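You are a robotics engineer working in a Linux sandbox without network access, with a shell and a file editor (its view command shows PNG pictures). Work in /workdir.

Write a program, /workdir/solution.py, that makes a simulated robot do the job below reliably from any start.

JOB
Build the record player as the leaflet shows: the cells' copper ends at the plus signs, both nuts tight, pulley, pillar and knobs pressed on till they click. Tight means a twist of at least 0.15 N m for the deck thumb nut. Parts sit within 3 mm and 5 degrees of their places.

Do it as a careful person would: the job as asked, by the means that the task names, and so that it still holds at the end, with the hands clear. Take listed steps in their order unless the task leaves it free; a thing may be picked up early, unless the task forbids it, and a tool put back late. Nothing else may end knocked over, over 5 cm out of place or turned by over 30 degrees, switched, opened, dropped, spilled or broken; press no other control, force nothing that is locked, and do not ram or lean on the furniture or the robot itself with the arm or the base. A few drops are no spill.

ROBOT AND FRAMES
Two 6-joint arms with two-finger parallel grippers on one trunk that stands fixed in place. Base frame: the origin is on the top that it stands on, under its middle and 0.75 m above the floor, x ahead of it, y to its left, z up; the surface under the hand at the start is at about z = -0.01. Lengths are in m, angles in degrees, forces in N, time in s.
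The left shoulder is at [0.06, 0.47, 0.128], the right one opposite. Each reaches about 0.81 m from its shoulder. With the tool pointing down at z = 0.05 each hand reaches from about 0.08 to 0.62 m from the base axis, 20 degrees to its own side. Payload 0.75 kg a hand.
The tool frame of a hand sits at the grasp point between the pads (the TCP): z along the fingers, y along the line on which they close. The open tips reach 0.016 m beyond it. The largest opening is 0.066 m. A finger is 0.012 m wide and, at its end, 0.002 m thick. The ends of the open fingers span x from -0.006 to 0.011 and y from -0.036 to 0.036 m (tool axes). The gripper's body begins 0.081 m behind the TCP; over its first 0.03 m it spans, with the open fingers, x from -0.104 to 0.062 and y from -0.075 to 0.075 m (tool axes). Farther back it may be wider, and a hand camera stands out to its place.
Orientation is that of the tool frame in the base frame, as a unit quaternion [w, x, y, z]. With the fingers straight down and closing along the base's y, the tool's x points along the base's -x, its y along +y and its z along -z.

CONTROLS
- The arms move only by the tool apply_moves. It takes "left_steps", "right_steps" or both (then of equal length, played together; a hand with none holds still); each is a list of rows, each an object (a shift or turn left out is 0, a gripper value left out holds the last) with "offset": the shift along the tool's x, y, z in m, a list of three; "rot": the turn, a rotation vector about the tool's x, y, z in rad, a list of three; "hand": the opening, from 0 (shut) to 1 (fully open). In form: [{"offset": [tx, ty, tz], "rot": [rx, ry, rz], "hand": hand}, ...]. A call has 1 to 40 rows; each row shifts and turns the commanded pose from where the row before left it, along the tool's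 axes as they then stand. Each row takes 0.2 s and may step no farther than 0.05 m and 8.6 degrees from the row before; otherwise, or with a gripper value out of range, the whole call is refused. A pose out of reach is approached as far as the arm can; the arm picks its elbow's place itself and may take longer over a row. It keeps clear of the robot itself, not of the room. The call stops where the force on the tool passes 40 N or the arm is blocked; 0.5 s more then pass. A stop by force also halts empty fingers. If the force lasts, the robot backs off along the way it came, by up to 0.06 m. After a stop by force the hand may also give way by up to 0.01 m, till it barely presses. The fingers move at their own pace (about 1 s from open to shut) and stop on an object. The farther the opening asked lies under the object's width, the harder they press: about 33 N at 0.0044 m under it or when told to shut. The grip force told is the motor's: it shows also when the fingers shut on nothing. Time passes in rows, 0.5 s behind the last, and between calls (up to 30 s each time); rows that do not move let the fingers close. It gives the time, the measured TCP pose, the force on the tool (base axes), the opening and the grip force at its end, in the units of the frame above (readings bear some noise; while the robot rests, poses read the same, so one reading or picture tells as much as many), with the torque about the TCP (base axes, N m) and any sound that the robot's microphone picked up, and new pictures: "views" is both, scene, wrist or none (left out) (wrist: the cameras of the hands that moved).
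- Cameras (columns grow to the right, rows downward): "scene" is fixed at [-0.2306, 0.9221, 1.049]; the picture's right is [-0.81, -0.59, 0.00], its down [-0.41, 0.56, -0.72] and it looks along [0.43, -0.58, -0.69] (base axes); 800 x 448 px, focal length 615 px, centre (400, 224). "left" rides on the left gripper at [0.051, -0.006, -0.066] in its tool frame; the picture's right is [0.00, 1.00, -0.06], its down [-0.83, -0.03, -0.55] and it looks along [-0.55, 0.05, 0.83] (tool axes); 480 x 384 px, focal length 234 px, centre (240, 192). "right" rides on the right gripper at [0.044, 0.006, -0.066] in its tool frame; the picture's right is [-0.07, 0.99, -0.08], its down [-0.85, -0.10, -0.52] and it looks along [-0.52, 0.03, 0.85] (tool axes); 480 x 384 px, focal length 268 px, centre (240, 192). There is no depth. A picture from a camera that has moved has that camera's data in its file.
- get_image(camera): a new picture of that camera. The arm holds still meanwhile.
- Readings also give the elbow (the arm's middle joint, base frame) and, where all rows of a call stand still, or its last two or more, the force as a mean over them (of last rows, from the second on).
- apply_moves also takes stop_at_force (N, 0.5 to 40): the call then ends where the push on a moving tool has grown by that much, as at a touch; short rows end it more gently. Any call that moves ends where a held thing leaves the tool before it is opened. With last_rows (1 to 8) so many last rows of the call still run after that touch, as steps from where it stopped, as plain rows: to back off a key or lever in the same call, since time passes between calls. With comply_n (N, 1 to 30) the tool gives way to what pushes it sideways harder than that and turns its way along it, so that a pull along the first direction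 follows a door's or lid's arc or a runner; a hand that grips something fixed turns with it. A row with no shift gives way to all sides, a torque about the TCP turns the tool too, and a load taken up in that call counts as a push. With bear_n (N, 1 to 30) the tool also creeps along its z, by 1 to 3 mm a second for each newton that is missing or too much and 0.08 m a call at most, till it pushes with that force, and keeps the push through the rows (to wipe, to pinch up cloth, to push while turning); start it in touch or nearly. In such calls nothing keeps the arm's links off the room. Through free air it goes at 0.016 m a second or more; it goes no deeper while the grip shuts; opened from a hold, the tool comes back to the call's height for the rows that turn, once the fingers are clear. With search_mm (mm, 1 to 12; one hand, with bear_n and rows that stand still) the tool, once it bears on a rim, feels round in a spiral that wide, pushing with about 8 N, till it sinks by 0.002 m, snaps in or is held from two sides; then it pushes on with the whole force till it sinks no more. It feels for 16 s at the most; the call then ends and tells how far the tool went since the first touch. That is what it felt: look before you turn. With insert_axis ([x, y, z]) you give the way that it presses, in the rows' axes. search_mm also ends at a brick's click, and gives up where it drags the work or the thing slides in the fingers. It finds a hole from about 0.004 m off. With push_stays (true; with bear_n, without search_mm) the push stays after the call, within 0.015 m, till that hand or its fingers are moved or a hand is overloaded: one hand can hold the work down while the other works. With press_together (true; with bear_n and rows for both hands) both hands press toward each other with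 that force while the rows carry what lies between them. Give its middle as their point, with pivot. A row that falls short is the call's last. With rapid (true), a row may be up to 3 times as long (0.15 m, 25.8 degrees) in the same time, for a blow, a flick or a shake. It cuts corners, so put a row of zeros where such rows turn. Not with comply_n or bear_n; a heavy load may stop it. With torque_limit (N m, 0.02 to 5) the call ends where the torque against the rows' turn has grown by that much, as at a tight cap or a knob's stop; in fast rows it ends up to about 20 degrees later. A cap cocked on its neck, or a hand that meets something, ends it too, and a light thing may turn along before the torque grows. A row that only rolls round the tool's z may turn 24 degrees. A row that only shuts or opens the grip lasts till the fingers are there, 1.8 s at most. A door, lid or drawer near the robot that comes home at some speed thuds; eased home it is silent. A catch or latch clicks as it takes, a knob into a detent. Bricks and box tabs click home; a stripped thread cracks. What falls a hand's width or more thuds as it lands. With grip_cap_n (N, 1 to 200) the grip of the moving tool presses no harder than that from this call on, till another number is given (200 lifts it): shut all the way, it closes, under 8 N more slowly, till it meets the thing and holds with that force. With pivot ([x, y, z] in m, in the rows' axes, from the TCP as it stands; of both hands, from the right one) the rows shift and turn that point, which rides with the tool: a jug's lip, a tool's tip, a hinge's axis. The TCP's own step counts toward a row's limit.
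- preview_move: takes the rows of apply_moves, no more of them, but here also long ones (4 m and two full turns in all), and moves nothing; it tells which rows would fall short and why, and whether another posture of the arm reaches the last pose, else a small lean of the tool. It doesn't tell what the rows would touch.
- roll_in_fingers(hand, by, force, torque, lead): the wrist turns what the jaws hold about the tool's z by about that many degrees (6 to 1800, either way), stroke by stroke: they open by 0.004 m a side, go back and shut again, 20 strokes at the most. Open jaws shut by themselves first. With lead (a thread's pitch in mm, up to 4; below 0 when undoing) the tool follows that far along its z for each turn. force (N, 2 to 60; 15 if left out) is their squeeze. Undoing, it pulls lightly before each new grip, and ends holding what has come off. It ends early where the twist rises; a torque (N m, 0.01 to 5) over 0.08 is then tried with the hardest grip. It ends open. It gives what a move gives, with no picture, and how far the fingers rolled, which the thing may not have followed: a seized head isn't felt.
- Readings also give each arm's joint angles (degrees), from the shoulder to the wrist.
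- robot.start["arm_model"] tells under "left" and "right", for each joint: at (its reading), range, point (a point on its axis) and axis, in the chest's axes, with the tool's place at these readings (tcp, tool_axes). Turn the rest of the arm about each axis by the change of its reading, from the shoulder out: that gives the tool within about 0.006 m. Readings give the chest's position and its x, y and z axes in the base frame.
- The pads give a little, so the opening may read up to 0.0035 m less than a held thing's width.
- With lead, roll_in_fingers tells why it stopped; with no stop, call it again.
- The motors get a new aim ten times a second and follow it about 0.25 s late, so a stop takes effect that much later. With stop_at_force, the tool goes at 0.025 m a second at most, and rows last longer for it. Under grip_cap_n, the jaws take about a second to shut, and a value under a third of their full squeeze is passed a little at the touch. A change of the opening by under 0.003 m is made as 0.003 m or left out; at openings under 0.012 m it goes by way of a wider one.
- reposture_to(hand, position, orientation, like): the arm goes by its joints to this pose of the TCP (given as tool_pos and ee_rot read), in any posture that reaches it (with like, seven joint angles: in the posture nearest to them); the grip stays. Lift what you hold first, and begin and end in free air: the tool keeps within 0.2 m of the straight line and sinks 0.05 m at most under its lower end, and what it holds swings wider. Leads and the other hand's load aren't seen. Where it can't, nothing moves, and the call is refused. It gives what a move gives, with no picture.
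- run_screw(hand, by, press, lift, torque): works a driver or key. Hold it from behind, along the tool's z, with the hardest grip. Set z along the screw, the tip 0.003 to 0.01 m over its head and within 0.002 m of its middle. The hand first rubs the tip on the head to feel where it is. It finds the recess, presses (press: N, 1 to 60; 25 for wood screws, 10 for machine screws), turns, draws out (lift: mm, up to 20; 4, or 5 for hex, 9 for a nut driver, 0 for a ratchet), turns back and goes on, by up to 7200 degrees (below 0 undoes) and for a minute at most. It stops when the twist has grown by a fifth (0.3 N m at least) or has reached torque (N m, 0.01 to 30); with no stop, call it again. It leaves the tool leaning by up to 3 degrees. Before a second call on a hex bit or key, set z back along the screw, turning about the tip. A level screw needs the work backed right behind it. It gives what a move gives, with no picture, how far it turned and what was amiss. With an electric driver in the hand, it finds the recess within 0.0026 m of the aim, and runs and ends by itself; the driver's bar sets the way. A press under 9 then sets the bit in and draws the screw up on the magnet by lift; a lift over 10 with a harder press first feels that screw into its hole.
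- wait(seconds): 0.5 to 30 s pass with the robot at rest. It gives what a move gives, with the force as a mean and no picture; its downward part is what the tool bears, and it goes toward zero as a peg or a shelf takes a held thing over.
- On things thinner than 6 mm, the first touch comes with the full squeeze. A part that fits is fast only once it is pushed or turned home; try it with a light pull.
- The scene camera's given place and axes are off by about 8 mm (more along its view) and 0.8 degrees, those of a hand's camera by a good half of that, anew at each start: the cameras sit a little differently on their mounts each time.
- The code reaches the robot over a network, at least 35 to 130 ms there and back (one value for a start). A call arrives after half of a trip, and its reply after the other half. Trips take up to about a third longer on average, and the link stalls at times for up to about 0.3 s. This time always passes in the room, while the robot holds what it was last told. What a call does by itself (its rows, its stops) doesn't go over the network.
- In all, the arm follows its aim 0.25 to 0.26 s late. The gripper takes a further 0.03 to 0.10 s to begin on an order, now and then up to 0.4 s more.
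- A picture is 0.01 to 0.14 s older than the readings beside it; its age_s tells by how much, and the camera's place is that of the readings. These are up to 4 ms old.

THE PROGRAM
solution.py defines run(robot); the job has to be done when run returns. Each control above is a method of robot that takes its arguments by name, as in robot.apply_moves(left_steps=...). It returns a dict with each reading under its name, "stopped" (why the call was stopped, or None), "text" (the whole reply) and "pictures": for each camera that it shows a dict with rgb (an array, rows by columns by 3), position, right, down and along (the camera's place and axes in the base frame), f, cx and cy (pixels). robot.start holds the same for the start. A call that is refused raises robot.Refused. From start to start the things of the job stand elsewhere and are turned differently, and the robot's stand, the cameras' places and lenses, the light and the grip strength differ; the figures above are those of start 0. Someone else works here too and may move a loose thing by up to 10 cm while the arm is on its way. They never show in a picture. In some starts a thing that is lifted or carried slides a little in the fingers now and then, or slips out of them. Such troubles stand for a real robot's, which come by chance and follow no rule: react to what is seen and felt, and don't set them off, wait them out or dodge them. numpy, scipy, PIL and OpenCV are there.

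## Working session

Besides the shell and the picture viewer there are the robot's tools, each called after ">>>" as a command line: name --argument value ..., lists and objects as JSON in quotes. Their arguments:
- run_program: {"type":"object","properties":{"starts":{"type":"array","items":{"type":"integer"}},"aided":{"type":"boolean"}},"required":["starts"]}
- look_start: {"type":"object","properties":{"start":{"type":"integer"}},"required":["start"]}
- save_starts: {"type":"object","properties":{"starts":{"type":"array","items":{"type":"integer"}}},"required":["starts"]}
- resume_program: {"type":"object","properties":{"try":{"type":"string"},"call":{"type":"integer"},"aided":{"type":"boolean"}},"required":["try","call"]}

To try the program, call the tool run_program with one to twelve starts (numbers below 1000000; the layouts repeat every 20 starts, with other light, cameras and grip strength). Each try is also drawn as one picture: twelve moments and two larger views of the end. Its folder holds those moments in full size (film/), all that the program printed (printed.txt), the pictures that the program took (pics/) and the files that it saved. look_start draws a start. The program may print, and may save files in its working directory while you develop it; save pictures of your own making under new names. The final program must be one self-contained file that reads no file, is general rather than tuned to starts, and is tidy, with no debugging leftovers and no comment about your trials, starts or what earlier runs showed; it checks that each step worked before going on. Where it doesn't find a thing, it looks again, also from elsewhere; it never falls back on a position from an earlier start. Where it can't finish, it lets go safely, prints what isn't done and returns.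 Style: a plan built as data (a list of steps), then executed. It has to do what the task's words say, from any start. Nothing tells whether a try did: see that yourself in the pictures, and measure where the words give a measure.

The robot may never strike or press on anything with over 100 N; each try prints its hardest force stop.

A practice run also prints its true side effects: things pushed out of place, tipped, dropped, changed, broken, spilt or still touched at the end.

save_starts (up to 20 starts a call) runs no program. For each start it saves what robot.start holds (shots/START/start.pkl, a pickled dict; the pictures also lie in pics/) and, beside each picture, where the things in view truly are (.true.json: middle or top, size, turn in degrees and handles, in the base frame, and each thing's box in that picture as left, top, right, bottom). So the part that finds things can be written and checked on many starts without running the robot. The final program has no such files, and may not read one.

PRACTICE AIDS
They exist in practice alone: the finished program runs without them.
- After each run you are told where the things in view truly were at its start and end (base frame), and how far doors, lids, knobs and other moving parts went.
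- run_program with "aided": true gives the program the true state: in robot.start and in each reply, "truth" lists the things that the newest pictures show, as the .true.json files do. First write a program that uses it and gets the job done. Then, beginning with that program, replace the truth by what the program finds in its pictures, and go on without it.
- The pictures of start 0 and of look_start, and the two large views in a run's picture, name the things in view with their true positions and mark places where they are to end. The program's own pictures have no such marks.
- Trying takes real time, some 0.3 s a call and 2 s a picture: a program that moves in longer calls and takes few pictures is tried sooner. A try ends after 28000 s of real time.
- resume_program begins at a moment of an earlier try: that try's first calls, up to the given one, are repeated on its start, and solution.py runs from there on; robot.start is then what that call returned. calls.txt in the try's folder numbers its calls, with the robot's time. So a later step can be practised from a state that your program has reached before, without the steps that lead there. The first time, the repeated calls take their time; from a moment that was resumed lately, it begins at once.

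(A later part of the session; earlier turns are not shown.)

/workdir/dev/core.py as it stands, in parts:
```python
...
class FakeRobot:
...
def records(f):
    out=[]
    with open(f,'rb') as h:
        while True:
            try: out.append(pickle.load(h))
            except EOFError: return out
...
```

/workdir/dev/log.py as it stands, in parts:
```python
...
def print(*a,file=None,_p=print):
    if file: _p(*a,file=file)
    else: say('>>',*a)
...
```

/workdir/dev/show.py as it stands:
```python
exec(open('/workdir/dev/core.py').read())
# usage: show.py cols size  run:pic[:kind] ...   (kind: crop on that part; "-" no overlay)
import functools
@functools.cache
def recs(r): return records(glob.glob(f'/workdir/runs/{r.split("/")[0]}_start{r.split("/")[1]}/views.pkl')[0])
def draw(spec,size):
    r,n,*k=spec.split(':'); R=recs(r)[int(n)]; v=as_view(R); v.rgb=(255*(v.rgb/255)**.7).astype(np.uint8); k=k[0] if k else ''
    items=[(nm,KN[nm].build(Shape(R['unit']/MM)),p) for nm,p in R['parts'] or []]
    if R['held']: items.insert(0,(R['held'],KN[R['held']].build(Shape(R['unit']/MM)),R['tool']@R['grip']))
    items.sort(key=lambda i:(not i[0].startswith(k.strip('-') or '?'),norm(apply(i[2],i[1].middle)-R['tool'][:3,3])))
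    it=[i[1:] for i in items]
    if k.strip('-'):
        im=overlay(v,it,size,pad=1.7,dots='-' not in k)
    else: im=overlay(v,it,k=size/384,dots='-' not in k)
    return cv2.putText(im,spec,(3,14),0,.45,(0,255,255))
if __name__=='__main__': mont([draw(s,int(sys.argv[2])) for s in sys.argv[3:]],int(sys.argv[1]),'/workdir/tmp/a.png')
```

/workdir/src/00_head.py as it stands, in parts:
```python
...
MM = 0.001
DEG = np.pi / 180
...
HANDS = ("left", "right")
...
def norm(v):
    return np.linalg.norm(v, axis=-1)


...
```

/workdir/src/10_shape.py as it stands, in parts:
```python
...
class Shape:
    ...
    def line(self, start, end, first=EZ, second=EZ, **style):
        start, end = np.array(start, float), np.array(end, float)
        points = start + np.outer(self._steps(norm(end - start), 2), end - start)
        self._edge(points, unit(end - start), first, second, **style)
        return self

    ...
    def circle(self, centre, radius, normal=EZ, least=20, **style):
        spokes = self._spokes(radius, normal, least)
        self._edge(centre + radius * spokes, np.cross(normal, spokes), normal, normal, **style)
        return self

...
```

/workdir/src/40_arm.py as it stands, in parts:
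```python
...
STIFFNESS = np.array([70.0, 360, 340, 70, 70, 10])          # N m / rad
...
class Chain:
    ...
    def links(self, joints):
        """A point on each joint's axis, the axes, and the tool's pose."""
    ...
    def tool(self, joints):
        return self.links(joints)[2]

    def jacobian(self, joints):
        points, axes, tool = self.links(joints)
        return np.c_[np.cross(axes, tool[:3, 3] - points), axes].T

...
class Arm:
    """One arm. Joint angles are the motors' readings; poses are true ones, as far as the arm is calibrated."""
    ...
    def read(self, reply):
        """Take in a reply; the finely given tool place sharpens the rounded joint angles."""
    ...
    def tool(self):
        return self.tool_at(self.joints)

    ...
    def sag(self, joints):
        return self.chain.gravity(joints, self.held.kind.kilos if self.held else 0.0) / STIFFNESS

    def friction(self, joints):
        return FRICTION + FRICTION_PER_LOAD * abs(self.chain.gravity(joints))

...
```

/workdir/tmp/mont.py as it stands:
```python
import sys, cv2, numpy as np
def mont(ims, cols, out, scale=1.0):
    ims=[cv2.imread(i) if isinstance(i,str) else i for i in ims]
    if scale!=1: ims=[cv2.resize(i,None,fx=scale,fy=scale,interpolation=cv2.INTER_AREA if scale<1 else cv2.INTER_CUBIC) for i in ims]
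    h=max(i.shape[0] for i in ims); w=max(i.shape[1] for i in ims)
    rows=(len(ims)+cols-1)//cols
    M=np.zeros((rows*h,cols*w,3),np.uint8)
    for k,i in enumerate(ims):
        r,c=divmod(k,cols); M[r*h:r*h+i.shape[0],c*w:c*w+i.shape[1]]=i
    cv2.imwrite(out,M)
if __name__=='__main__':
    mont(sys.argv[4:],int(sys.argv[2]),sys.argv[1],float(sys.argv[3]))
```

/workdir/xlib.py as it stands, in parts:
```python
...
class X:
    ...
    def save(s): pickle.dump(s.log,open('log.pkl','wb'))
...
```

```bash
cd /workdir && sed -n '/STEP 14/,$p' runs/021_start7/out.txt | head -75 | awk '/^      c/{printf "%s; ", substr($0,9); next}{print ""; print}' | cut -c1-2500; for s in 0 5 10 18 19; do echo "== $s"; sed -n '/STEP 14/,$p' runs/021_start$s/out.txt | grep -v "^    [gsf]" | awk '/^      c/{printf "%s; ", substr($0,9); next}{print}' | cut -c1-1500; done
```

```text
STEP 14 counterweight on the tone arm call 979 t 1821.0 real 2643

  measure counterweight  0.66 moved [3.3 -1.8 -0.2] tilt 90 pic 195

    follow [-0.2 0.1 0.0] 0.82 pic 196

  picked right lean 21 off [-0.1 0.0 -1.4] w 14.6/16.8 32N

    grip moved [0.5 -0.2 0.1] [-0.1 -0.2 -0.2] pic 197

    sight deck 0.96 [0.1 -0.6 0.1]

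    sight tone arm 0.54 [-0.6 0.3 -0.0]

    grip moved [-0.1 -0.1 0.1] [-0.0 -0.2 -0.1] pic 198

    sight deck 0.91 [0.5 0.4 -0.8]

    sight tone arm 0.43 [0.2 0.2 -0.0]
[5.1 2.4 6.4] 0 -3; [3.0 2.0 -0.4] 0 -0; [1.4 2.7 3.1] 0 0; [-0.1 2.8 3.9] 0 1; [-2.2 5.2 13.3] 0 -3; [-3.5 7.0 23.1] 0 2; [3.5 3.1 4.7] 0 3; [2.6 2.5 -1.1] 0 0; [3.4 0.2 0.3] 0 1; [1.9 2.1 4.6] 0 -1; [1.1 1.8 3.9] 0 0; [0.6 3.5 10.7] 0 0; [2.2 3.0 -1.3] 0 -2; [3.6 2.3 0.4] 0 -3; [2.9 0.5 -0.2] 0 0; [1.3 1.8 2.1] 0 1; [0.0 1.2 0.5] 0 0; [-2.1 1.5 4.1] 0 -4; [-2.5 1.9 7.0] 0 1; [4.8 4.6 6.5] 0 -2; [3.2 -0.4 -1.9] 0 -1; [0.8 1.5 1.7] 0 -2; [0.3 1.5 1.0] 0 0; [-0.4 4.2 11.9] 0 -2; [-7.5 10.1 12.3] +3 -0; [-7.6 13.5 19.5] 0 -2; [-30.9 32.2 15.5] +7 2; 
  IN pecks 4 at [-30.9 32.2 15.5] lean 24

  bore 0  went 0.0 left -4.6 F 6
[-29.7 33.3 27.5] 0 -3; 
  measure counterweight  0.31 moved [-2.4 4.1 -32.1] tilt 90 pic 200

    follow [0.5 0.7 -0.1] 0.42 pic 201

>> counterweight on the tone arm: the fingers missed the counterweight; looking again

  measure deck  0.61 moved [-1.5 2.1 0.1] tilt 0 pic 203

    sight deck 0.77 [0.1 0.4 -0.2]

  measure counterweight  0.32 moved [-2.8 3.4 0.5] tilt 90 pic 205

>> counterweight on the tone arm: the counterweight is not where it was; looking again

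  measure deck  0.52 moved [0.8 -0.5 0.5] tilt 0 pic 208

    sight deck 0.75 [0.0 -0.1 -0.3]

  measure counterweight  0.35 moved [0.1 -1.5 0.6] tilt 90 pic 210

>> counterweight on the tone arm: no hand can take the counterweight as needed; looking again

  measure deck  0.57 moved [-0.2 0.3 0.2] tilt 0 pic 212

    sight deck 0.76 [0.1 -0.2 -0.2]

  measure counterweight  0.39 moved [-1.5 -1.6 -0.8] tilt 90 pic 214

>> counterweight on the tone arm: no hand can take the counterweight as needed; looking again

  measure deck  0.56 moved [0.0 0.3 0.5] tilt 0 pic 216

    sight deck 0.76 [0.1 -0.2 -0.6]

  measure counterweight  0.32 moved [0.3 0.3 -0.4] tilt 90 pic 218

>> counterweight on the tone arm: no hand can take the counterweight as needed; looking again

  measure deck  0.53 moved [-0.3 0.2 0.4] tilt 0 pic 220

    sight deck 0.78 [0.4 -0.1 -0.3]

  measure counterweight  0.34 moved [-0.6 -0.8 0.6] tilt 90 pic 222

>> counterweight on the tone arm: no hand can take the counterweight as needed; looking again

  measure deck  0.56 moved [-0.2 0.0 0.3] tilt 0 pic 224

    sight deck 0.77 [0.3 0.0 -0.4]

  measure counterweight  0.32 moved [1.3 1.0 -0.9] tilt 95 pic 226

>> counterweight on the tone arm: no hand can take the counterweight as needed; looking again

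  measure deck  0.57 moved [-0.4 -0.2 0.2] tilt 0 pic 228

    sight deck 0.78 [0.4 0.0 -0.0]

  measure counterweight  0.37 moved [-0.5 -0.3 0.6] tilt 90 pic 230

>> counterweight on the tone arm: no hand can take the counterweight as needed; looking again

  measure deck  0.56 moved [-0.4 0.1 0.1] tilt 0 pic 232

    sight deck 0.77 [0.2 -0.1 -0.1]

  measure counterweight  0.37 moved [0.1 0.4 0.2] tilt 90 pic 234

>> counterweight on the tone arm: no hand can take the counterweight as needed; looking again
== 0
STEP 14 counterweight on the tone arm call 1017 t 1819.6 real 2577
  measure counterweight  0.79 moved [0.4 -0.3 0.3] tilt 90 pic 203
  picked left lean 21 off [0.1 -0.0 -0.5] w 15.1/17.4 33N
[4.3 -1.1 3.3] 0 0; [1.9 -1.3 -2.7] 0 0; [3.9 3.9 -1.3] 0 0; [0.2 0.1 0.1] 0 -2; [2.0 1.4 -0.9] 0 -3; [0.5 -1.2 -2.0] 0 0; [-0.1 -0.7 -1.5] 0 0; [-0.8 1.5 -2.3] 0 -2; [2.2 2.8 -0.6] 0 -2; [1.9 -0.4 0.9] 0 -2; [-0.5 -1.4 -0.7] 0 0; [-0.8 -0.1 -1.7] 0 -0; [-0.8 0.4 -1.7] 0 0; [2.3 1.9 0.6] 0 -3; [0.0 0.1 -0.5] 0 -0; [-2.1 1.1 0.9] 0 -3; [-3.0 1.2 0.4] 0 -1; [-5.0 1.8 -0.5] 0 0; [-7.8 1.3 -1.0] 0 0; [-9.1 1.5 -1.2] 0 -1;   IN pecks 3 at [-9.1 1.5 -1.2] lean 29
[-10.0 1.3 -1.1] 0 0; [-11.3 0.8 -1.1] 0 -1; [-13.0 0.0 -1.1] 0 0; [-13.0 0.0 -1.1] 0 -0;   bore 0  went 3.9 left 6.3 F 10
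[-13.0 0.1 -1.1] 0 1;   measure counterweight  0.64 moved [-0.1 0.1 -0.4] tilt 92 pic 208
  rise 4.4
  truth counterweight [107.5 84.3 75.3] tilt 5 yaw -92.0 case [0.439, 0.078] -92.0
  picked right lean 24 off [-0.1 0.0 1.9] w 16.3/17.4 33N
[-2.7 0.5 0.5] 0 -0; [-4.4 0.7 1.3] 0 0; [-5.4 -0.1 1.3] 0 -0; [-5.6 -0.3 1.5] 0 -2;   bore 0  went 5.5 left 1.2 F 12
[-5.5 -0.4 1.7] 0 -3;   measure counterweight  0.74 moved [-0.5 -0.4 -1.5] tilt 92 pic 211
  rise -0.3
  truth counterweight [107.7 79.1 75.3] tilt 11 yaw -92.0 case [0.439, 0.078] -92.0
>> Done: counterweight on the tone arm
END 1086 t 1940.1 cpu 208
== 5
STEP 14 counterweight on the tone arm call 1283 t 1954.9 real 3200
  measure counterweight  0.48 moved [0.1 -0.1 0.6] tilt 90 pic 177
  picked right lean 8 off [0.1 -0.0 -0.2] w 16.1/17.4 32N
[2.1 2.3 1.4] 0 -1; [1.5 1.7 1.4] 0 -1; [1.6 1.5 -1.0] 0 2; [0.8 -0.7 0.8] 0 -2; [-1.7 1.4 1.5] 0 -2; [-3.1 1.2 1.5] 0 0; [-5.8 0.9 2.0] 0 0; [-8.9 0.5 2.4] 0 -0;   IN pecks 1 at [-8.9 0.5 2.4] lean 9
[-11.1 0.1 3.9] 0 1; [-13.5 -0.0 4.4] 0 1; [-15.9 -0.5 4.9] 0 -1; [-18.0 -0.7 4.9] 0 0; [-18.7 -1.4 5.2] 0 -1;   bore 0  went 9.8 left 0.6 F 15
[-18.8 -1.7 6.4] 0 -4;   measure counterweight  0.69 moved [1.1 -0.4 -5.3] tilt 89 pic 182
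  rise 0.3
  truth counterweight [110.2 77.0 75.6] tilt 13 yaw 95.0 case [0.434, -0.027] -84.0
>> Done: counterweight on the tone arm
END 1320 t 2022.9 cpu 160
== 10
STEP 14 counterweight on the tone arm call 1076 t 1706.8 real 2897
  measure counterweight  0.57 moved [-3.1 -0.9 0.0] tilt 90 pic 180
  picked right lean 8 off [-0.7 0.0 -1.3] w 15.5/17.7 29N
[2.8 0.2 -0.4] 0 -1; [0.8 0.0 -0.2] 0 -1; [-1.6 -0.1 0.2] 0 -1; [-3.2 -0.5 0.9] 0 1; [-5.5 -0.6 0.6] 0 2; [-7.4 -0.7 0.8] 0 0; [-10.7 -1.5 1.0] 0 -0;   IN pecks 1 at [-10.7 -1.5 1.0] lean 14
[-12.6 -1.5 1.1] 0 0; [-15.3 -1.6 1.6] 0 0; [-18.3 -2.0 2.7] 0 0; [-19.5 -1.9 3.0] 0 -0;   bore 0  went 8.8 left -0.0 F 14
[-19.5 -1.8 1.9] 0 -4;   measure counterweight  0.59 moved [1.1 1.0 -4.3] tilt 90 pic 185
  rise 0.2
  truth counterweight [107.7 79.8 75.4] tilt 11 yaw 92.0 case [0.427, 0.002] -88.0
>> Done: counterweight on the tone arm
END 1110 t 1768.0 cpu 164
== 18
STEP 14 counterweight on the tone arm call 928 t 1647.5 real 2417
  measure counterweight  0.67 moved [-0.1 0.2 0.4] tilt 90 pic 184
  picked left lean 0 off [0.4 -0.0 -1.2] w 13.4/13.6 34N
  put down at [266.2 -36.0 17.8] tilt 90
  measure counterweight  0.83 moved [-0.5 1.1 -0.3] tilt 90 pic 188
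  picked left lean 0 off [0.9 -0.0 -0.0] w 15.4/17.7 32N
[-2.2 -1.4 -0.5] 0 -0; [1.3 -2.3 2.2] 0 -0; [1.2 -1.6 1.2] 0 2; [2.0 -3.7 2.5] 0 -1; [-2.2 -0.7 -1.2] 0 -1; [0.0 -0.7 1.0] 0 -4; [0.5 0.7 -1.8] 0 2; [1.5 -0.1 -0.5] 0 0; [-2.3 0.1 -1.5] 0 -1; [1.0 -0.7 1.4] 0 -3; [0.8 0.9 -0.7] 0 3; [4.1 0.6 0.8] 0 -1; [7.2 1.3 2.0] 0 -1; [9.9 1.9 1.9] 0 -2;   IN pecks 3 at [9.9 1.9 1.9] lean 1
[12.2 2.8 2.1] 0 -1; [15.6 3.9 2.0] 0 -2; [17.7 4.6 2.5] 0 -1; [17.6 4.6 2.5] 0 -2;   bore 0  went 8.2 left 1.5 F 6
[17.7 4.5 2.7] 0 -3;   measure counterweight  0.67 moved [0.4 0.4 -3.9] tilt 89 pic 193
  rise 0.0
  truth counterweight [106.9 78.8 75.1] tilt 15 yaw 108.0 case [0.452, -0.014] 107.0
>> Done: counterweight on the tone arm
END 991 t 1752.9 cpu 192
== 19
STEP 14 counterweight on the tone arm call 1122 t 1880.2 real 2986
  measure counterweight  0.60 moved [-1.1 -3.3 0.4] tilt 90 pic 200
  picked left lean 7 off [-2.7 0.2 -0.4] w 15.7/17.8 33N
  put down at [246.4 -14.9 12.8] tilt 90
  measure counterweight  0.60 moved [0.6 -0.1 -0.9] tilt 90 pic 204
  picked right lean 8 off [0.1 0.0 -1.0] w 15.4/17.8 33N
[3.5 -1.0 0.8] 0 1; [0.9 -1.5 1.0] 0 0; [-0.7 -2.1 0.7] 0 -5; [-0.7 -2.7 1.0] 0 -0; [2.1 1.3 0.1] 0 -2; [1.5 -0.5 0.5] 0 -0; [0.2 -0.3 0.4] 0 0; [-1.9 -1.0 0.5] 0 1; [-3.8 -1.6 0.6] 0 1; [-5.7 -2.0 1.1] 0 2; [-7.9 -2.4 1.4] 0 0;   IN pecks 2 at [-7.9 -2.4 1.4] lean 14
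[-9.8 -2.4 2.2] 0 1; [-11.2 -2.0 3.0] 0 1; [-12.4 -2.5 3.8] 0 0; [-14.6 -2.6 4.5] 0 1; [-16.6 -2.9 4.8] 0 1; [-18.2 -2.8 4.9] 0 -0; [-18.4 -2.9 5.0] 0 -3;   bore 0  went 10.5 left 1.2 F 11
[-18.3 -2.8 3.1] 0 0;   measure counterweight  0.61 moved [1.0 0.9 -6.3] tilt 90 pic 209
  rise 0.6
  truth counterweight [108.0 77.8 75.0] tilt 12 yaw -86.0 case [0.417, 0.033] -86.0
>> Done: counterweight on the tone arm
END 1191 t 2012.8 cpu 187
```

```bash
cd /workdir && python3 dev/show.py 3 400 021/7:198 021/7:199 021/7:200 021/7:174:tone 021/7:175:tone 021/7:188
```

```text
(no output)
```

View /workdir/tmp/a.png

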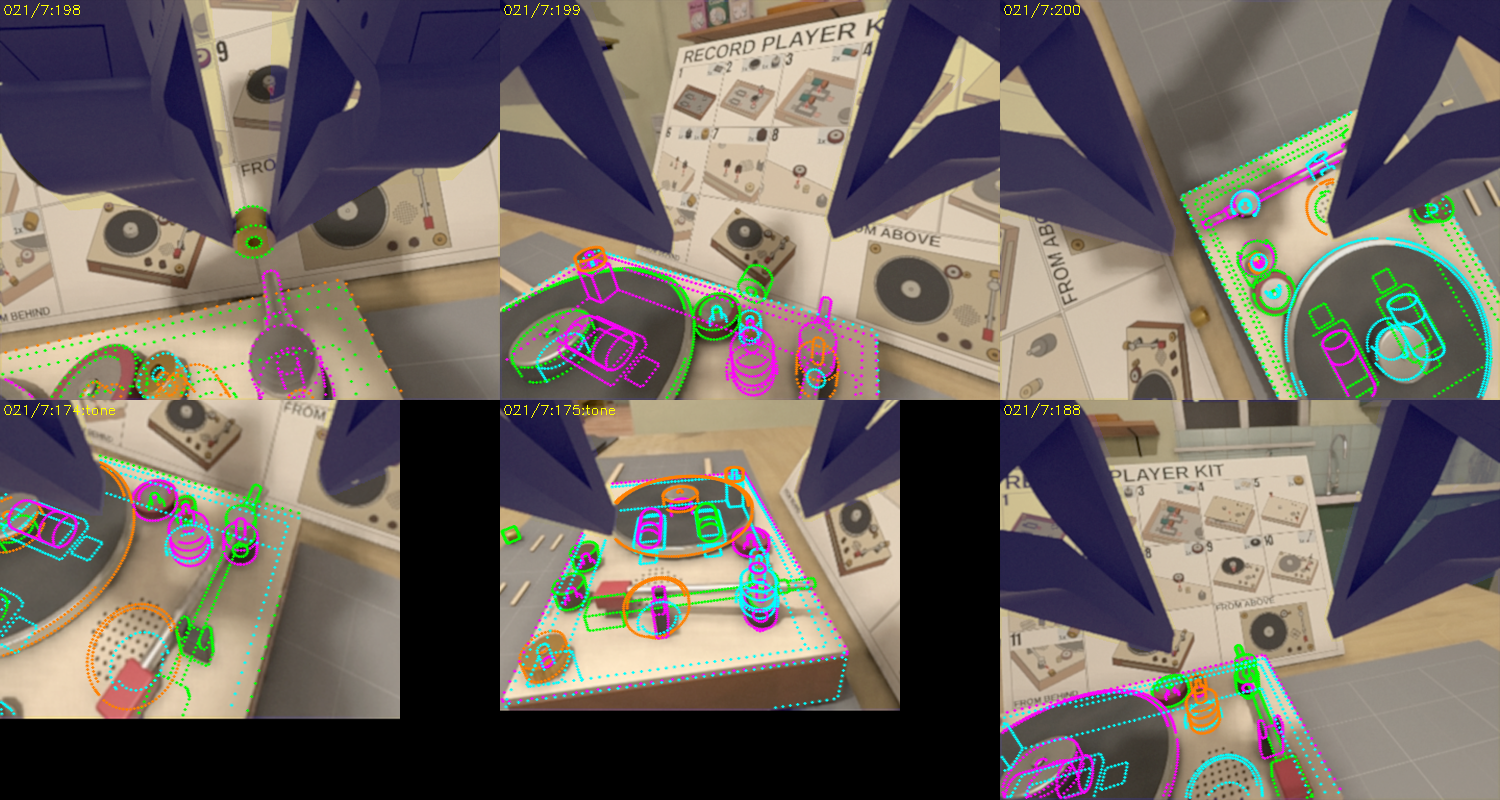

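```bash
cd /workdir && cat > dev/mv.py <<'E'
exec(open('/workdir/dev/core.py').read())
r=sys.argv[1].split('/'); M=records(f'/workdir/runs/{r[0]}_start{r[1]}/moves.pkl')
rb=FakeRobot(int(r[1])%20); A={h:Arm(rb,h) for h in HANDS}
if len(sys.argv)>2:
    for i in range(int(sys.argv[2]),int(sys.argv[3])):
        n,q0,a0,aims,q,F,T,o,s,k=M[i]
        a=A[n]; aim=aims[-1] if len(aims) else a0
        print(i,n[0],len(aims),'q',np.round(q/DEG,1),'aim-q',np.round((aim+a.sag(q)-q)/DEG,1),'p',np.round(a.chain.tool(q)[:3,3]/MM,1),'F',np.round(F),'%.1f'%(o/MM))
else:
    for i,(n,q0,a0,aims,q,F,T,o,s,k) in enumerate(M):
        aim=aims[-1] if len(aims) else a0; d=(aim+A[n].sag(q)-q)/DEG
        if abs(d[:5]).max()>2.5: print(i,n[0],np.round(d,1),end='; ')
E
python3 dev/mv.py 021/7; echo; grep -n "" runs/021_start7/calls.txt | sed -n '990,1030p' | cut -c1-120
```

```text
130 l [-0.2  2.6  2.6  0.1  0.1 -0.1]; 131 l [-0.1  3.2  2.9 -0.1  0.1  0. ]; 172 l [ 0.2  2.9  1.7  0.1 -0.6 -0.2]; 173 l [ 0.2  3.3  1.9  0.1 -0.6  0. ]; 174 l [ 0.2  3.5  2.1  0.1 -0.5 -0.4]; 175 l [ 0.2  3.7  2.1  0.1 -0.5 -0.2]; 355 l [ 0.4 -1.5  2.6 -0.3 -1.4 -0. ]; 363 l [-0.2 -1.8  2.6 -0.  -1.3 -0.1]; 370 l [-0.1 -0.3  2.5 -0.1 -1.2  0.2]; 371 l [ 0.3 -1.8  2.6 -0.1 -1.2 -0.1]; 372 l [-0.2 -1.8  2.8 -0.1 -1.6  0.3]; 375 l [-0.4 -1.9  2.6  0.  -1.6  0.5]; 380 l [-0.  -1.9  2.8 -0.3 -1.3  0. ]; 381 l [ 0.3 -2.   3.1 -0.2 -1.5  0.3]; 382 l [-0.2 -2.2  3.3 -0.1 -1.6 -0.4]; 383 l [-0.2 -2.1  3.1 -0.2 -1.5 -0.4]; 416 l [ -0.3  -0.6   0.7   2.3   2.9 130.4]; 452 r [ -1.   -8.3  29.8  -7.1  -3.1 -10.7]; 481 r [ 0.4  2.9  1.8 -2.7 -0.5  0. ]; 482 r [ 0.3  3.5  2.4 -3.2 -0.7 -0.3]; 505 r [-0.2  3.   1.6 -0.2  1.3  0.1]; 527 r [-0.2  2.8  1.4 -0.2 -0.   0.3]; 528 r [-0.2  3.2  1.5 -0.4  0.4  0.3]; 738 r [-0.2 -2.   2.8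 -0.2 -1.1  0.6]; 741 r [-0.4 -2.   3.  -0.1 -1.4  0.8]; 743 r [ 0.4  0.3  2.7  0.2 -1.   0.6]; 744 r [ 0.4  0.6  2.9  0.4 -0.8  0.6]; 783 r [ 0.1 -1.8  5.4  0.4 -3.  -0. ]; 784 r [ 0.5 -2.8  5.3  0.2 -2.6  0.6]; 785 r [ 0.6 -2.5  3.8 -0.  -1.7  0.1]; 786 r [ 0.2 -2.8  5.1 -0.1 -2.8  0.7]; 787 r [ 0.2 -2.4  3.5 -0.1 -1.7  0.8]; 788 r [ 0.6 -2.2  3.2 -0.4 -1.5  0.6]; 789 r [ 0.5 -2.5  3.9 -0.1 -2.   0.1]; 790 r [ 0.4 -2.   4.1 -0.1 -2.4  0.5]; 791 r [ 0.5 -1.7  3.3 -0.1 -1.5  0.4]; 792 r [-0.2 -0.6  3.7  0.2 -1.9  0.2]; 793 r [-0.3 -2.4  3.4  0.2 -1.5  0.4]; 794 r [-0.2 -2.1  3.2 -0.1 -1.5  0.4]; 795 r [ 0.5 -2.   3.3 -0.1 -1.5  0.5]; 796 r [-0.1 -2.6  4.3  0.1 -2.2  0.4]; 797 r [ 0.6 -1.9  3.2 -0.3 -1.4  0.6]; 798 r [-0.4 -0.7  2.9  0.3 -1.5  0. ]; 799 r [-0.4 -2.8  4.2  0.3 -2.   0.1]; 800 r [-0.3 -2.5  3.7  0.1 -1.8  0.4]; 801 r [ 0.4 -2.   3.   0.1 -1.4 -0.1]; 802 r [-0.2 -2.   2.6  0.4 -1.1  0.3]; 803 r [ 0.6 -1.7  2.6 -0.  -1.5  0.4]; 804 r [ 0.6 -1.9  2.7  0.1 -1.3  0.6]; 805 r [-0.3 -1.   3.7  0.1 -2.  -0.1]; 806 r [-0.2 -2.2  3.4 -0.2 -1.7  0.3]; 807 r [ 0.4 -1.9  2.6  0.  -1.3  0.6]; 808 r [-0.2 -1.9  2.6  0.2 -1.   0.1]; 809 r [ 0.5 -1.6  2.6 -0.2 -1.4  0.5]; 810 r [ 0.3 -1.5  2.7  0.3 -1.5  0.3]; 811 r [ 0.4 -0.9  3.5  0.1 -1.8  0.7]; 812 r [ 0.1 -1.   3.2  0.1 -1.4  0.4]; 813 r [ 0.1 -1.2  3.7  0.  -2.1  0.4]; 814 r [ 0.1 -1.3  3.9  0.  -1.9  0.4]; 815 r [ 0.1 -1.6  4.9  0.1 -2.5  0.4]; 
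990:990 1842.7 s apply_moves
991:991 1843.9 s apply_moves
992:992 1845.2 s apply_moves
993:993 1850.4 s apply_moves
994:994 1850.5 s get_image
995:995 1852.9 s apply_moves
996:996 1853.0 s get_image
997:997 1854.7 s apply_moves
998:998 1855.9 s apply_moves
999:999 1857.2 s apply_moves
1000:1000 1858.4 s apply_moves
1001:1001 1859.6 s apply_moves
1002:1002 1860.8 s apply_moves
1003:1003 1862.0 s apply_moves
1004:1004 1863.3 s apply_moves
1005:1005 1864.5 s apply_moves
1006:1006 1865.7 s apply_moves
1007:1007 1867.0 s apply_moves
1008:1008 1868.2 s apply_moves
1009:1009 1869.4 s apply_moves
1010:1010 1870.7 s apply_moves
1011:1011 1871.9 s apply_moves
1012:1012 1873.1 s apply_moves
1013:1013 1874.3 s apply_moves
1014:1014 1875.5 s apply_moves
1015:1015 1876.8 s apply_moves
1016:1016 1878.0 s apply_moves
1017:1017 1879.2 s apply_moves
1018:1018 1880.5 s apply_moves
1019:1019 1881.9 s apply_moves
1020:1020 1883.1 s apply_moves
1021:1021 1884.4 s apply_moves
1022:1022 1885.6 s apply_moves
1023:1023 1886.8 s apply_moves
1024:1024 1888.1 s apply_moves
1025:1025 1889.5 s apply_moves
1026:1026 1890.7 s apply_moves
1027:1027 1893.1 s apply_moves
1028:1028 1896.1 s apply_moves
1029:1029 1896.2 s get_image
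1030:1030 1901.9 s apply_moves
```

```bash
cd /workdir && python3 dev/mv.py 021/7 778 816 | cut -c1-170
```

```text
778 r 3 q [ 78.2  43.   65.8 -12.1  53.1  28.3] aim-q [-0.1  0.7  0.9 -0.1 -0.6  0.6] p [214.4 106.1  23.8] F [-2. -4.  2.] 26.6
779 r 3 q [ 78.2  43.   66.  -12.1  52.9  28.9] aim-q [ 0.7  0.8  0.9 -0.3 -0.6  1. ] p [214.5 105.8  22.5] F [-1. -4.  2.] 26.6
780 r 3 q [ 78.4  43.1  65.9 -12.5  52.5  29.7] aim-q [ 0.5  0.8  0.1  0.  -0.3  0.2] p [213.6 107.7  23. ] F [ -2. -11.  -0.] 26.6
781 r 3 q [ 78.2  43.3  66.1 -12.   52.4  28.4] aim-q [-0.1  0.5  1.2 -0.2 -0.5  0.6] p [214.3 106.3  19.4] F [0. 1. 3.] 26.6
782 r 0 q [ 78.2  43.3  66.1 -12.1  52.3  28.4] aim-q [-0.1  0.5  1.1 -0.1 -0.4  0.6] p [214.4 106.3  19.2] F [-1. -1.  2.] 14.6
783 r 21 q [44.2 59.3 17.  -5.2 79.3 32.1] aim-q [ 0.1 -1.8  5.4  0.4 -3.  -0. ] p [547.4 -21.2 120.2] F [-6. -6. -0.] 14.6
784 r 8 q [44.4 57.4 25.8 -4.9 72.6 33. ] aim-q [ 0.5 -2.8  5.3  0.2 -2.6  0.6] p [546.1 -16.4  93.5] F [10. 10.  0.] 14.6
785 r 5 q [44.5 55.9 29.8 -4.8 70.4 32.8] aim-q [ 0.6 -2.5  3.8 -0.  -1.7  0.1] p [543.1 -17.6  87.4] F [12. 11.  0.] 14.6
786 r 3 q [44.5 56.  29.  -5.  71.3 33. ] aim-q [ 0.2 -2.8  5.1 -0.1 -2.8  0.7] p [543.3 -18.4  90.4] F [ 0.  0. -3.] 14.6
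787 r 3 q [44.5 54.7 32.8 -4.7 68.7 33. ] aim-q [ 0.2 -2.4  3.5 -0.1 -1.7  0.8] p [541.1 -18.8  83.6] F [15. 14. -0.] 14.6
788 r 3 q [44.7 54.3 32.9 -4.8 69.  33.3] aim-q [ 0.6 -2.2  3.2 -0.4 -1.5  0.6] p [539.5 -18.1  87.1] F [13. 13.  0.] 14.6
789 r 3 q [44.8 54.  33.3 -5.1 69.  33.1] aim-q [ 0.5 -2.5  3.9 -0.1 -2.   0.1] p [538.1 -18.   87.9] F [13. 13.  1.] 14.6
790 r 3 q [45.1 54.2 31.3 -5.1 70.7 33.7] aim-q [ 0.4 -2.   4.1 -0.1 -2.4  0.5] p [536.  -15.6  97.3] F [-4. -5. -3.] 14.6
791 r 3 q [45.4 54.2 29.4 -5.3 72.1 33.2] aim-q [ 0.5 -1.7  3.3 -0.1 -1.5  0.4] p [534.8 -13.7 107.1] F [9. 9. 2.] 14.6
792 r 3 q [44.6 55.2 31.  -4.9 70.  32.7] aim-q [-0.2 -0.6  3.7  0.2 -1.9  0.2] p [541.6 -17.8  88.7] F [0. 1. 3.] 14.6
793 r 3 q [44.6 54.6 33.2 -4.9 68.4 33.2] aim-q [-0.3 -2.4  3.4  0.2 -1.5  0.4] p [540.7 -18.4  82.9] F [12. 13.  0.] 14.6
794 r 3 q [44.3 54.  34.2 -4.6 68.  32.4] aim-q [-0.2 -2.1  3.2 -0.1 -1.5  0.4] p [541.5 -20.7  84.3] F [14. 14.  1.] 14.6
795 r 3 q [44.7 54.  33.3 -5.1 68.7 33.3] aim-q [ 0.5 -2.   3.3 -0.1 -1.5  0.5] p [540.1 -18.7  88.6] F [12. 11. -1.] 14.6
796 r 3 q [44.7 54.  33.4 -4.9 68.9 32.8] aim-q [-0.1 -2.6  4.3  0.1 -2.2  0.4] p [539.2 -19.   87.9] F [13. 13.  0.] 14.6
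797 r 3 q [44.8 54.1 32.  -5.  69.8 33.4] aim-q [ 0.6 -1.9  3.2 -0.3 -1.4  0.6] p [538.7 -17.3  94.7] F [7. 5. 0.] 14.6
798 r 3 q [44.7 55.1 32.1 -5.  69.3 32.8] aim-q [-0.4 -0.7  2.9  0.3 -1.5  0. ] p [540.4 -17.9  82.7] F [-11.  -9.  -2.] 14.6
799 r 3 q [44.5 55.1 31.9 -4.9 69.3 32.6] aim-q [-0.4 -2.8  4.2  0.3 -2.   0.1] p [541.8 -18.6  84.4] F [ 7.  7. -3.] 14.6
800 r 3 q [44.4 54.2 33.8 -4.7 68.3 33.1] aim-q [-0.3 -2.5  3.7  0.1 -1.8  0.4] p [541.  -20.4  83.8] F [13. 14.  0.] 14.6
801 r 3 q [44.7 53.9 34.  -5.3 68.3 33.1] aim-q [ 0.4 -2.   3.   0.1 -1.4 -0.1] p [539.5 -19.   86.1] F [14. 14.  1.] 14.6
802 r 3 q [44.7 53.3 35.4 -5.2 67.5 33.6] aim-q [-0.2 -2.   2.6  0.4 -1.1  0.3] p [538.1 -19.6  84.5] F [12. 13.  0.] 14.6
803 r 3 q [44.8 53.3 34.5 -4.9 68.8 33. ] aim-q [ 0.6 -1.7  2.6 -0.  -1.5  0.4] p [536.  -19.4  88.1] F [-2. -2. -4.] 14.6
804 r 3 q [45.  53.  34.7 -5.5 68.6 33.7] aim-q [ 0.6 -1.9  2.7  0.1 -1.3  0.6] p [535.7 -18.9  91. ] F [14. 13.  1.] 14.6
805 r 3 q [44.6 55.4 30.3 -4.8 69.9 32.9] aim-q [-0.3 -1.   3.7  0.1 -2.  -0.1] p [543.  -16.3  90.4] F [-11. -10.  -2.] 14.6
806 r 3 q [44.4 53.8 34.8 -4.9 67.6 32.5] aim-q [-0.2 -2.2  3.4 -0.2 -1.7  0.3] p [541.3 -21.3  82.1] F [10. 11. -1.] 14.6
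807 r 3 q [44.7 53.7 34.3 -5.2 68.2 33.2] aim-q [ 0.4 -1.9  2.6  0.  -1.3  0.6] p [538.9 -19.4  85.7] F [ 5.  4. -2.] 14.6
808 r 3 q [44.7 53.2 35.5 -5.  67.3 33.1] aim-q [-0.2 -1.9  2.6  0.2 -1.   0.1] p [538.4 -19.3  85. ] F [13. 14.  0.] 14.6
809 r 3 q [44.9 53.4 33.3 -5.1 68.9 33.6] aim-q [ 0.5 -1.6  2.6 -0.2 -1.4  0.5] p [537.8 -16.6  95.9] F [-2. -4. -2.] 14.6
810 r 3 q [45.8 53.3 33.2 -5.4 69.3 33.8] aim-q [ 0.3 -1.5  2.7  0.3 -1.5  0.3] p [530.8 -10.7  96.2] F [ 5.  5. -0.] 14.6
811 r 3 q [46.2 55.  28.7 -5.8 72.1 34.5] aim-q [ 0.4 -0.9  3.5  0.1 -1.8  0.7] p [530.7  -7.2 103.5] F [-11. -11.  -2.] 14.6
812 r 3 q [48.6 55.  29.1 -5.2 72.5 34.8] aim-q [ 0.1 -1.   3.2  0.1 -1.4  0.4] p [507.7  11.7  99.3] F [5. 4. 2.] 14.6
813 r 3 q [48.6 55.6 25.8 -5.2 74.6 34.6] aim-q [ 0.1 -1.2  3.7  0.  -2.1  0.4] p [509.   12.8 111.2] F [ -9. -10.  -3.] 14.6
814 r 0 q [48.6 55.7 25.6 -5.2 74.4 34.6] aim-q [ 0.1 -1.3  3.9  0.  -1.9  0.4] p [509.6  13.5 111.7] F [-2. -3.  0.] 26.6
815 r 9 q [48.6 62.8 14.2 -5.  85.3 33.6] aim-q [ 0.1 -1.6  4.9  0.1 -2.5  0.4] p [501.1   3.4  90.3] F [-3. -4.  1.] 26.6
```

```bash
cd /workdir && cat > dev/t_sing.py <<'E'
exec(open('/workdir/dev/core.py').read())
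rows=[]
for f in sorted(glob.glob('/workdir/runs/021_start*/moves.pkl')):
    st=int(f.split('start')[1].split('/')[0]); rb=FakeRobot(st); A={h:Arm(rb,h) for h in HANDS}
    for i,(n,q0,a0,aims,q,F,T,o,s,k) in enumerate(records(f)):
        if len(aims)>6 and k.get('rest')==1 and not k.get('rapid'):
            a=A[n]; aim=aims[-1]; d=(aim+a.sag(q)-q)/DEG
            if abs(d).max()>8: continue
            R=lambda q: norm(a.chain.links(q)[0][3]-a.chain.shoulder)
            way=np.sign(aims[-1]-aims[-4])
            rows.append([st,n=='left',i,q[2]/DEG,*d,(R(aim+a.sag(q))-R(q))/MM,*way,*(q/DEG)])
X=np.array(rows); np.save('/workdir/tmp/sing.npy',X)
for lo,hi in zip((10,25,30,35,40,45,50,60,70,90,110,130),(25,30,35,40,45,50,60,70,90,110,130,170)):
    m=(X[:,3]>=lo)&(X[:,3]<hi)
    print(lo,hi,m.sum(),'mean',X[m,4:11].mean(0),'sd',X[m,4:11].std(0))
for st in np.unique(X[:,0]):
    for l in (0,1):
        m=(X[:,0]==st)&(X[:,1]==l)&(X[:,3]<50); print(int(st),l,' '.join('%d:%.1f'%(r[2],r[10]) for r in X[m][::max(1,m.sum()//12)]))
E
python3 dev/t_sing.py
```

```text
10 25 3 mean [ 0.05 -1.37  2.97  0.08 -1.55  0.01 -1.33] sd [0.15 0.37 1.75 0.25 1.01 0.05 0.69]
25 30 21 mean [-0.09 -0.13  1.12  0.01 -0.65 -0.04 -0.88] sd [0.24 0.91 1.45 0.21 0.76 0.32 1.15]
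30 35 13 mean [ 0.01  0.01  0.64 -0.01 -0.31  0.19 -0.69] sd [0.23 0.86 1.09 0.21 0.58 0.41 1.12]
35 40 45 mean [ 0.   -0.01  0.34  0.05 -0.15  0.11 -0.45] sd [0.27 0.94 1.09 0.16 0.6  0.37 1.31]
40 45 71 mean [ 0.07 -0.01  0.46  0.04 -0.19  0.1  -0.7 ] sd [0.33 0.85 0.99 0.24 0.52 0.44 1.42]
45 50 187 mean [ 0.03  0.22  0.37 -0.03 -0.1   0.18 -0.62] sd [0.34 0.83 0.88 0.21 0.48 0.39 1.47]
50 60 443 mean [ 0.01  0.22  0.32 -0.   -0.12  0.02 -0.63] sd [0.36 0.77 0.84 0.27 0.45 0.46 1.68]
60 70 352 mean [ 0.12  0.19  0.21 -0.07 -0.03  0.05 -0.52] sd [0.35 0.82 0.84 0.3  0.39 0.42 1.99]
70 90 523 mean [ 0.08 -0.07  0.36 -0.05 -0.1   0.   -1.07] sd [0.37 0.72 0.7  0.32 0.34 0.46 2.09]
90 110 318 mean [ 0.03  0.19  0.16 -0.02 -0.1   0.02 -0.59] sd [0.38 0.59 0.61 0.31 0.31 0.48 2.29]
110 130 449 mean [ 0.07 -0.1   0.42 -0.05 -0.1   0.   -1.81] sd [0.42 0.51 0.58 0.34 0.29 0.61 2.45]
130 170 72 mean [-0.02  0.06  0.46  0.04  0.05  0.01 -2.19] sd [0.4  0.46 0.44 0.3  0.4  0.51 2.05]
0 0 51:-1.0 538:-3.2 539:-4.6 588:-4.6 622:-4.6 841:0.2
0 1 74:-1.0 202:0.5 376:0.9 445:-2.0 488:-1.5 656:1.6 659:0.3 685:-0.4 710:1.0 783:-0.5 808:-0.4 838:-0.3
5 0 75:-0.8 76:-2.4 297:-1.5 538:-2.3 576:-3.8 873:-1.6 1025:-1.6 1026:-1.8 1048:-0.8 1049:-1.1 1074:-1.9 1105:-1.7 1106:-1.5
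5 1 98:0.1 99:0.3 115:-0.6 131:-0.6 158:-0.5 190:0.3 191:-1.8 208:-1.0 324:-1.7 325:-2.9 370:0.9
7 0 47:-0.5 73:-0.6 494:0.3 516:-0.0 561:-1.2 577:0.2 586:-0.8 608:-2.1 680:-2.5 726:-3.3 769:-2.3 772:-2.7 783:-2.1 817:-2.2 835:-3.2 852:-1.3 868:-3.0 878:-0.2
7 1 203:-0.5 819:-1.2
8 0 66:-0.6 67:0.2 323:-0.5 324:0.3 332:0.0 576:-0.4 601:-2.1 676:0.5 677:0.2 701:1.1 702:-0.8 714:0.0 740:0.8 742:1.6 745:0.8 791:3.1 849:2.0 913:3.5 918:2.9 923:2.1 928:2.5 936:2.1
8 1 92:-2.4 93:-1.3 113:-0.1 114:-1.6 138:-1.1 156:-1.9 188:0.3 189:-1.9 353:-0.3 354:-1.9 461:0.3 492:0.6 494:1.2 516:0.6
10 0 59:1.0 70:-0.4 523:-2.6 524:-5.0 691:0.7 692:-0.8 779:0.6 826:-0.1 827:0.7 850:-0.0 851:-0.7 874:1.5 875:-0.7 889:0.5 897:1.2 898:-1.5
10 1 98:-2.0 114:-1.4 187:0.9 188:0.3 206:-0.1 358:0.9 359:-1.0 371:-1.0 482:-0.2 486:0.9
13 0 56:1.1 161:-0.6 313:0.4 574:-2.4 593:-2.2 614:-1.0 685:-0.8 705:-0.5 726:0.1 736:-0.3 746:0.6 756:-0.4 785:-0.9 795:-1.8
13 1 112:0.5 132:1.7 206:2.2 207:0.7 502:-0.6 514:0.3 538:-2.6
15 0 71:-0.5 72:-1.5 87:-2.1 287:1.0
15 1 95:-1.4 191:-0.4 318:-2.5 339:-1.5 344:0.5 349:-0.2 354:-1.5 359:-1.4 364:-0.1 369:-0.1 374:-1.2 379:-0.7 384:-0.3 389:-0.6
17 0 81:-0.8 82:-0.0 99:-1.0 298:0.3 452:-1.6 453:-1.7 473:-0.3 474:-2.1 488:-0.6 507:-0.8 526:-1.0 542:-0.9 560:0.2 578:-0.2 597:-1.0 613:-0.0 630:0.6 631:0.2 649:-0.0 668:0.2 685:0.8 703:-0.8
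17 1 112:-0.8 113:0.1 127:0.5 128:-1.4 211:1.0 212:-1.8 325:-0.5 352:-1.0
18 0 85:-0.8 86:-1.7 107:0.0 108:-1.4 123:-1.2 172:-0.7 173:-0.7 188:-2.7 439:1.5 460:1.0 461:0.3 506:1.1 575:1.3 683:1.6 693:2.2 694:0.1
18 1 64:-0.0 65:0.6 76:1.7 218:1.4 219:1.5 260:3.6 261:1.1 276:2.8 332:-0.9 350:0.1 508:-0.3 513:-1.4 514:-2.1 553:-0.9 711:-2.7
19 0 59:-2.9 68:-2.6 69:-4.5 654:-1.8 754:-0.8 755:-3.3 756:-1.2 778:-1.8 803:1.1 846:1.8 847:0.8 869:-0.4 943:1.0 944:-0.9 968:-0.2
19 1 92:-1.3 93:-1.8 107:0.1 108:-1.5 174:1.2 175:-0.8 191:-1.4 299:-0.5 300:-1.0 315:-0.4 546:0.3 548:-0.3 551:-0.5 556:-0.4 576:1.1 589:0.0 603:-0.6
```

```bash
cd /workdir && cat > dev/t_drift.py <<'E'
exec(open('/workdir/dev/core.py').read())
import matplotlib
E
python3 -c "import matplotlib" 2>&1; cat > dev/t_drift.py <<'E'
exec(open('/workdir/dev/core.py').read())
ims=[]
for r in sys.argv[1:]:
    run,st=r.split('/'); rb=FakeRobot(int(st)%20); A={h:Arm(rb,h) for h in HANDS}
    M=records(f'/workdir/runs/{run}_start{st}/moves.pkl')
    for h in HANDS:
        im=np.full((220,760,3),255,np.uint8); a=A[h]
        for y in (-5,0,5): cv2.line(im,(0,110-y*12),(760,110-y*12),(200,200,200))
        for i,(n,q0,a0,aims,q,F,T,o,s,k) in enumerate(M):
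            if n!=h: continue
            aim=aims[-1] if len(aims) else a0
            true=q-a.sag(q)-np.r_[F,T]@a.chain.jacobian(q)/STIFFNESS
            d=(a.chain.tool(aim)-a.chain.tool(true))[:3,3]/MM
            for v,c in zip(d,((0,0,255),(0,160,0),(255,0,0))): cv2.circle(im,(int(i*760/len(M)),int(np.clip(110-v*12,0,219))),1,c,-1)
        ims.append(cv2.putText(im,r+h,(3,14),0,.45,(0,0,0)))
mont(ims,2,'/workdir/tmp/a.png')
E
python3 dev/t_drift.py 021/7 021/0 021/8 021/18
```

```text
Traceback (most recent call last):
  File "<string>", line 1, in <module>
    import matplotlib
ModuleNotFoundError: No module named 'matplotlib'
```

View /workdir/tmp/a.png

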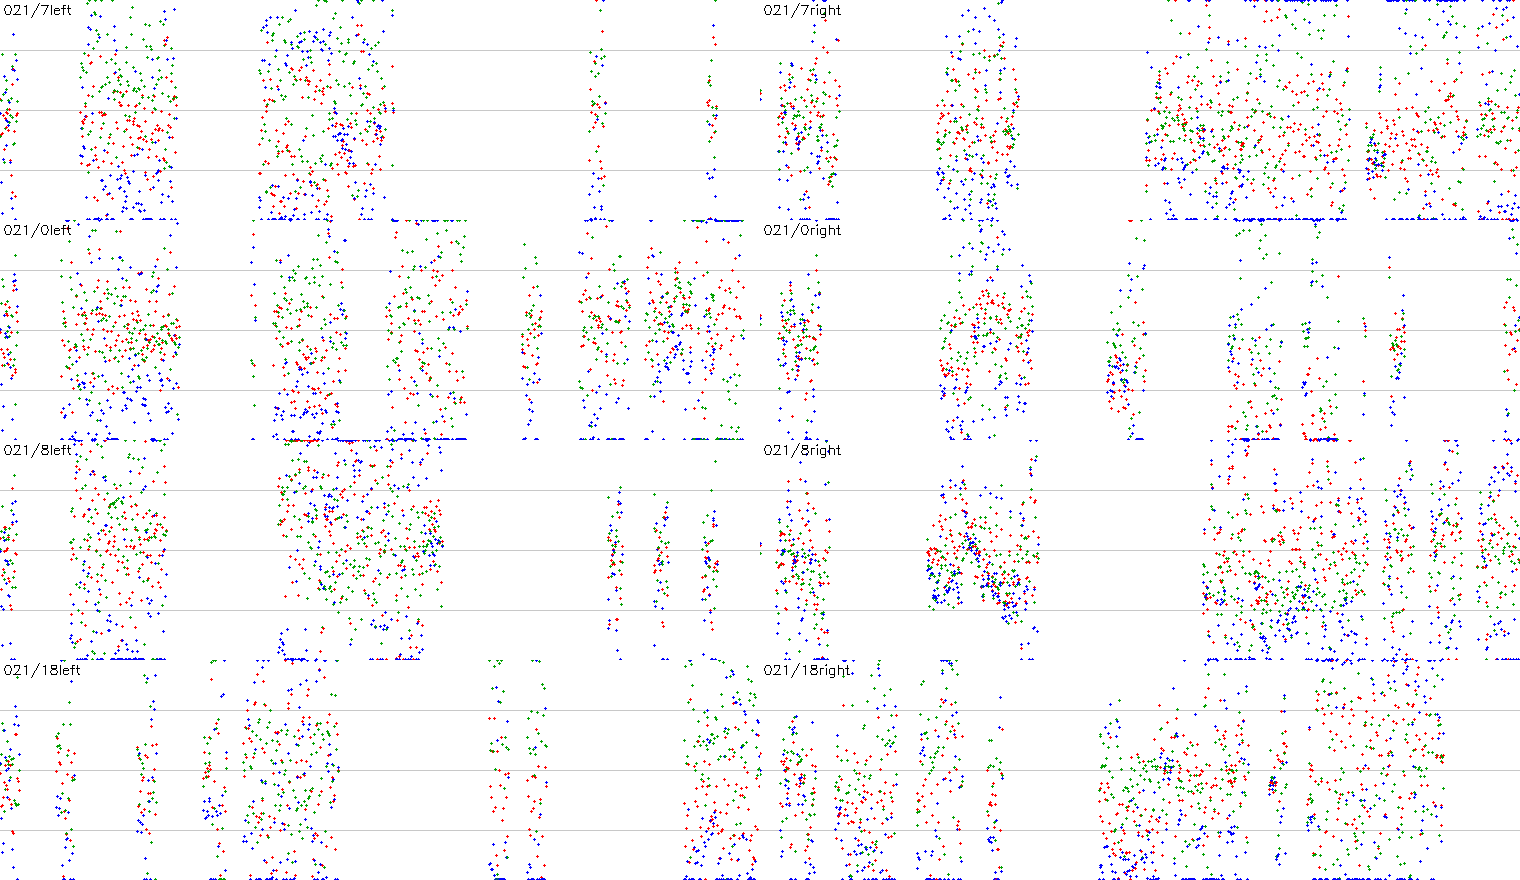

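```bash
cd /workdir && cat > dev/t_drift.py <<'E'
exec(open('/workdir/dev/core.py').read())
ims=[]
for r in sys.argv[1:]:
    run,st=r.split('/'); rb=FakeRobot(int(st)%20); A={h:Arm(rb,h) for h in HANDS}
    M=records(f'/workdir/runs/{run}_start{st}/moves.pkl')
    for h in HANDS:
        im=np.full((180,760,3),255,np.uint8); a=A[h]
        for y in (-5,0,5): cv2.line(im,(0,90-y*10),(760,90-y*10),(200,200,200))
        M2=[m for m in M if m[0]==h]
        for i,(n,q0,a0,aims,q,F,T,o,s,k) in enumerate(M2):
            if i and len(M2[i-1][3]) and abs(M2[i-1][3][-1]-a0).max()>1e-9: cv2.line(im,(int(i*760/len(M2)),0),(int(i*760/len(M2)),180),(0,200,255))
            if len(aims)<5: continue
            path=np.vstack([a0,aims]); d=np.diff(path,axis=0); way=np.sign(d[-4:].sum(0))
            if abs(d[-4:].sum(0))[:3].min()<.1*DEG: continue
            true=q-a.sag(q)+way*a.friction(q)
            d=(a.chain.tool(aims[-1])-a.chain.tool(true))[:3,3]/MM
            for v,c in zip(d,((0,0,255),(0,160,0),(255,0,0))): cv2.circle(im,(int(i*760/len(M2)),int(np.clip(90-v*10,0,179))),2,c,-1)
        ims.append(cv2.putText(im,r+h,(3,14),0,.45,(0,0,0)))
mont(ims,2,'/workdir/tmp/a.png')
E
python3 dev/t_drift.py 021/7 021/0 021/8 021/18
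```

```text
(no output)
```

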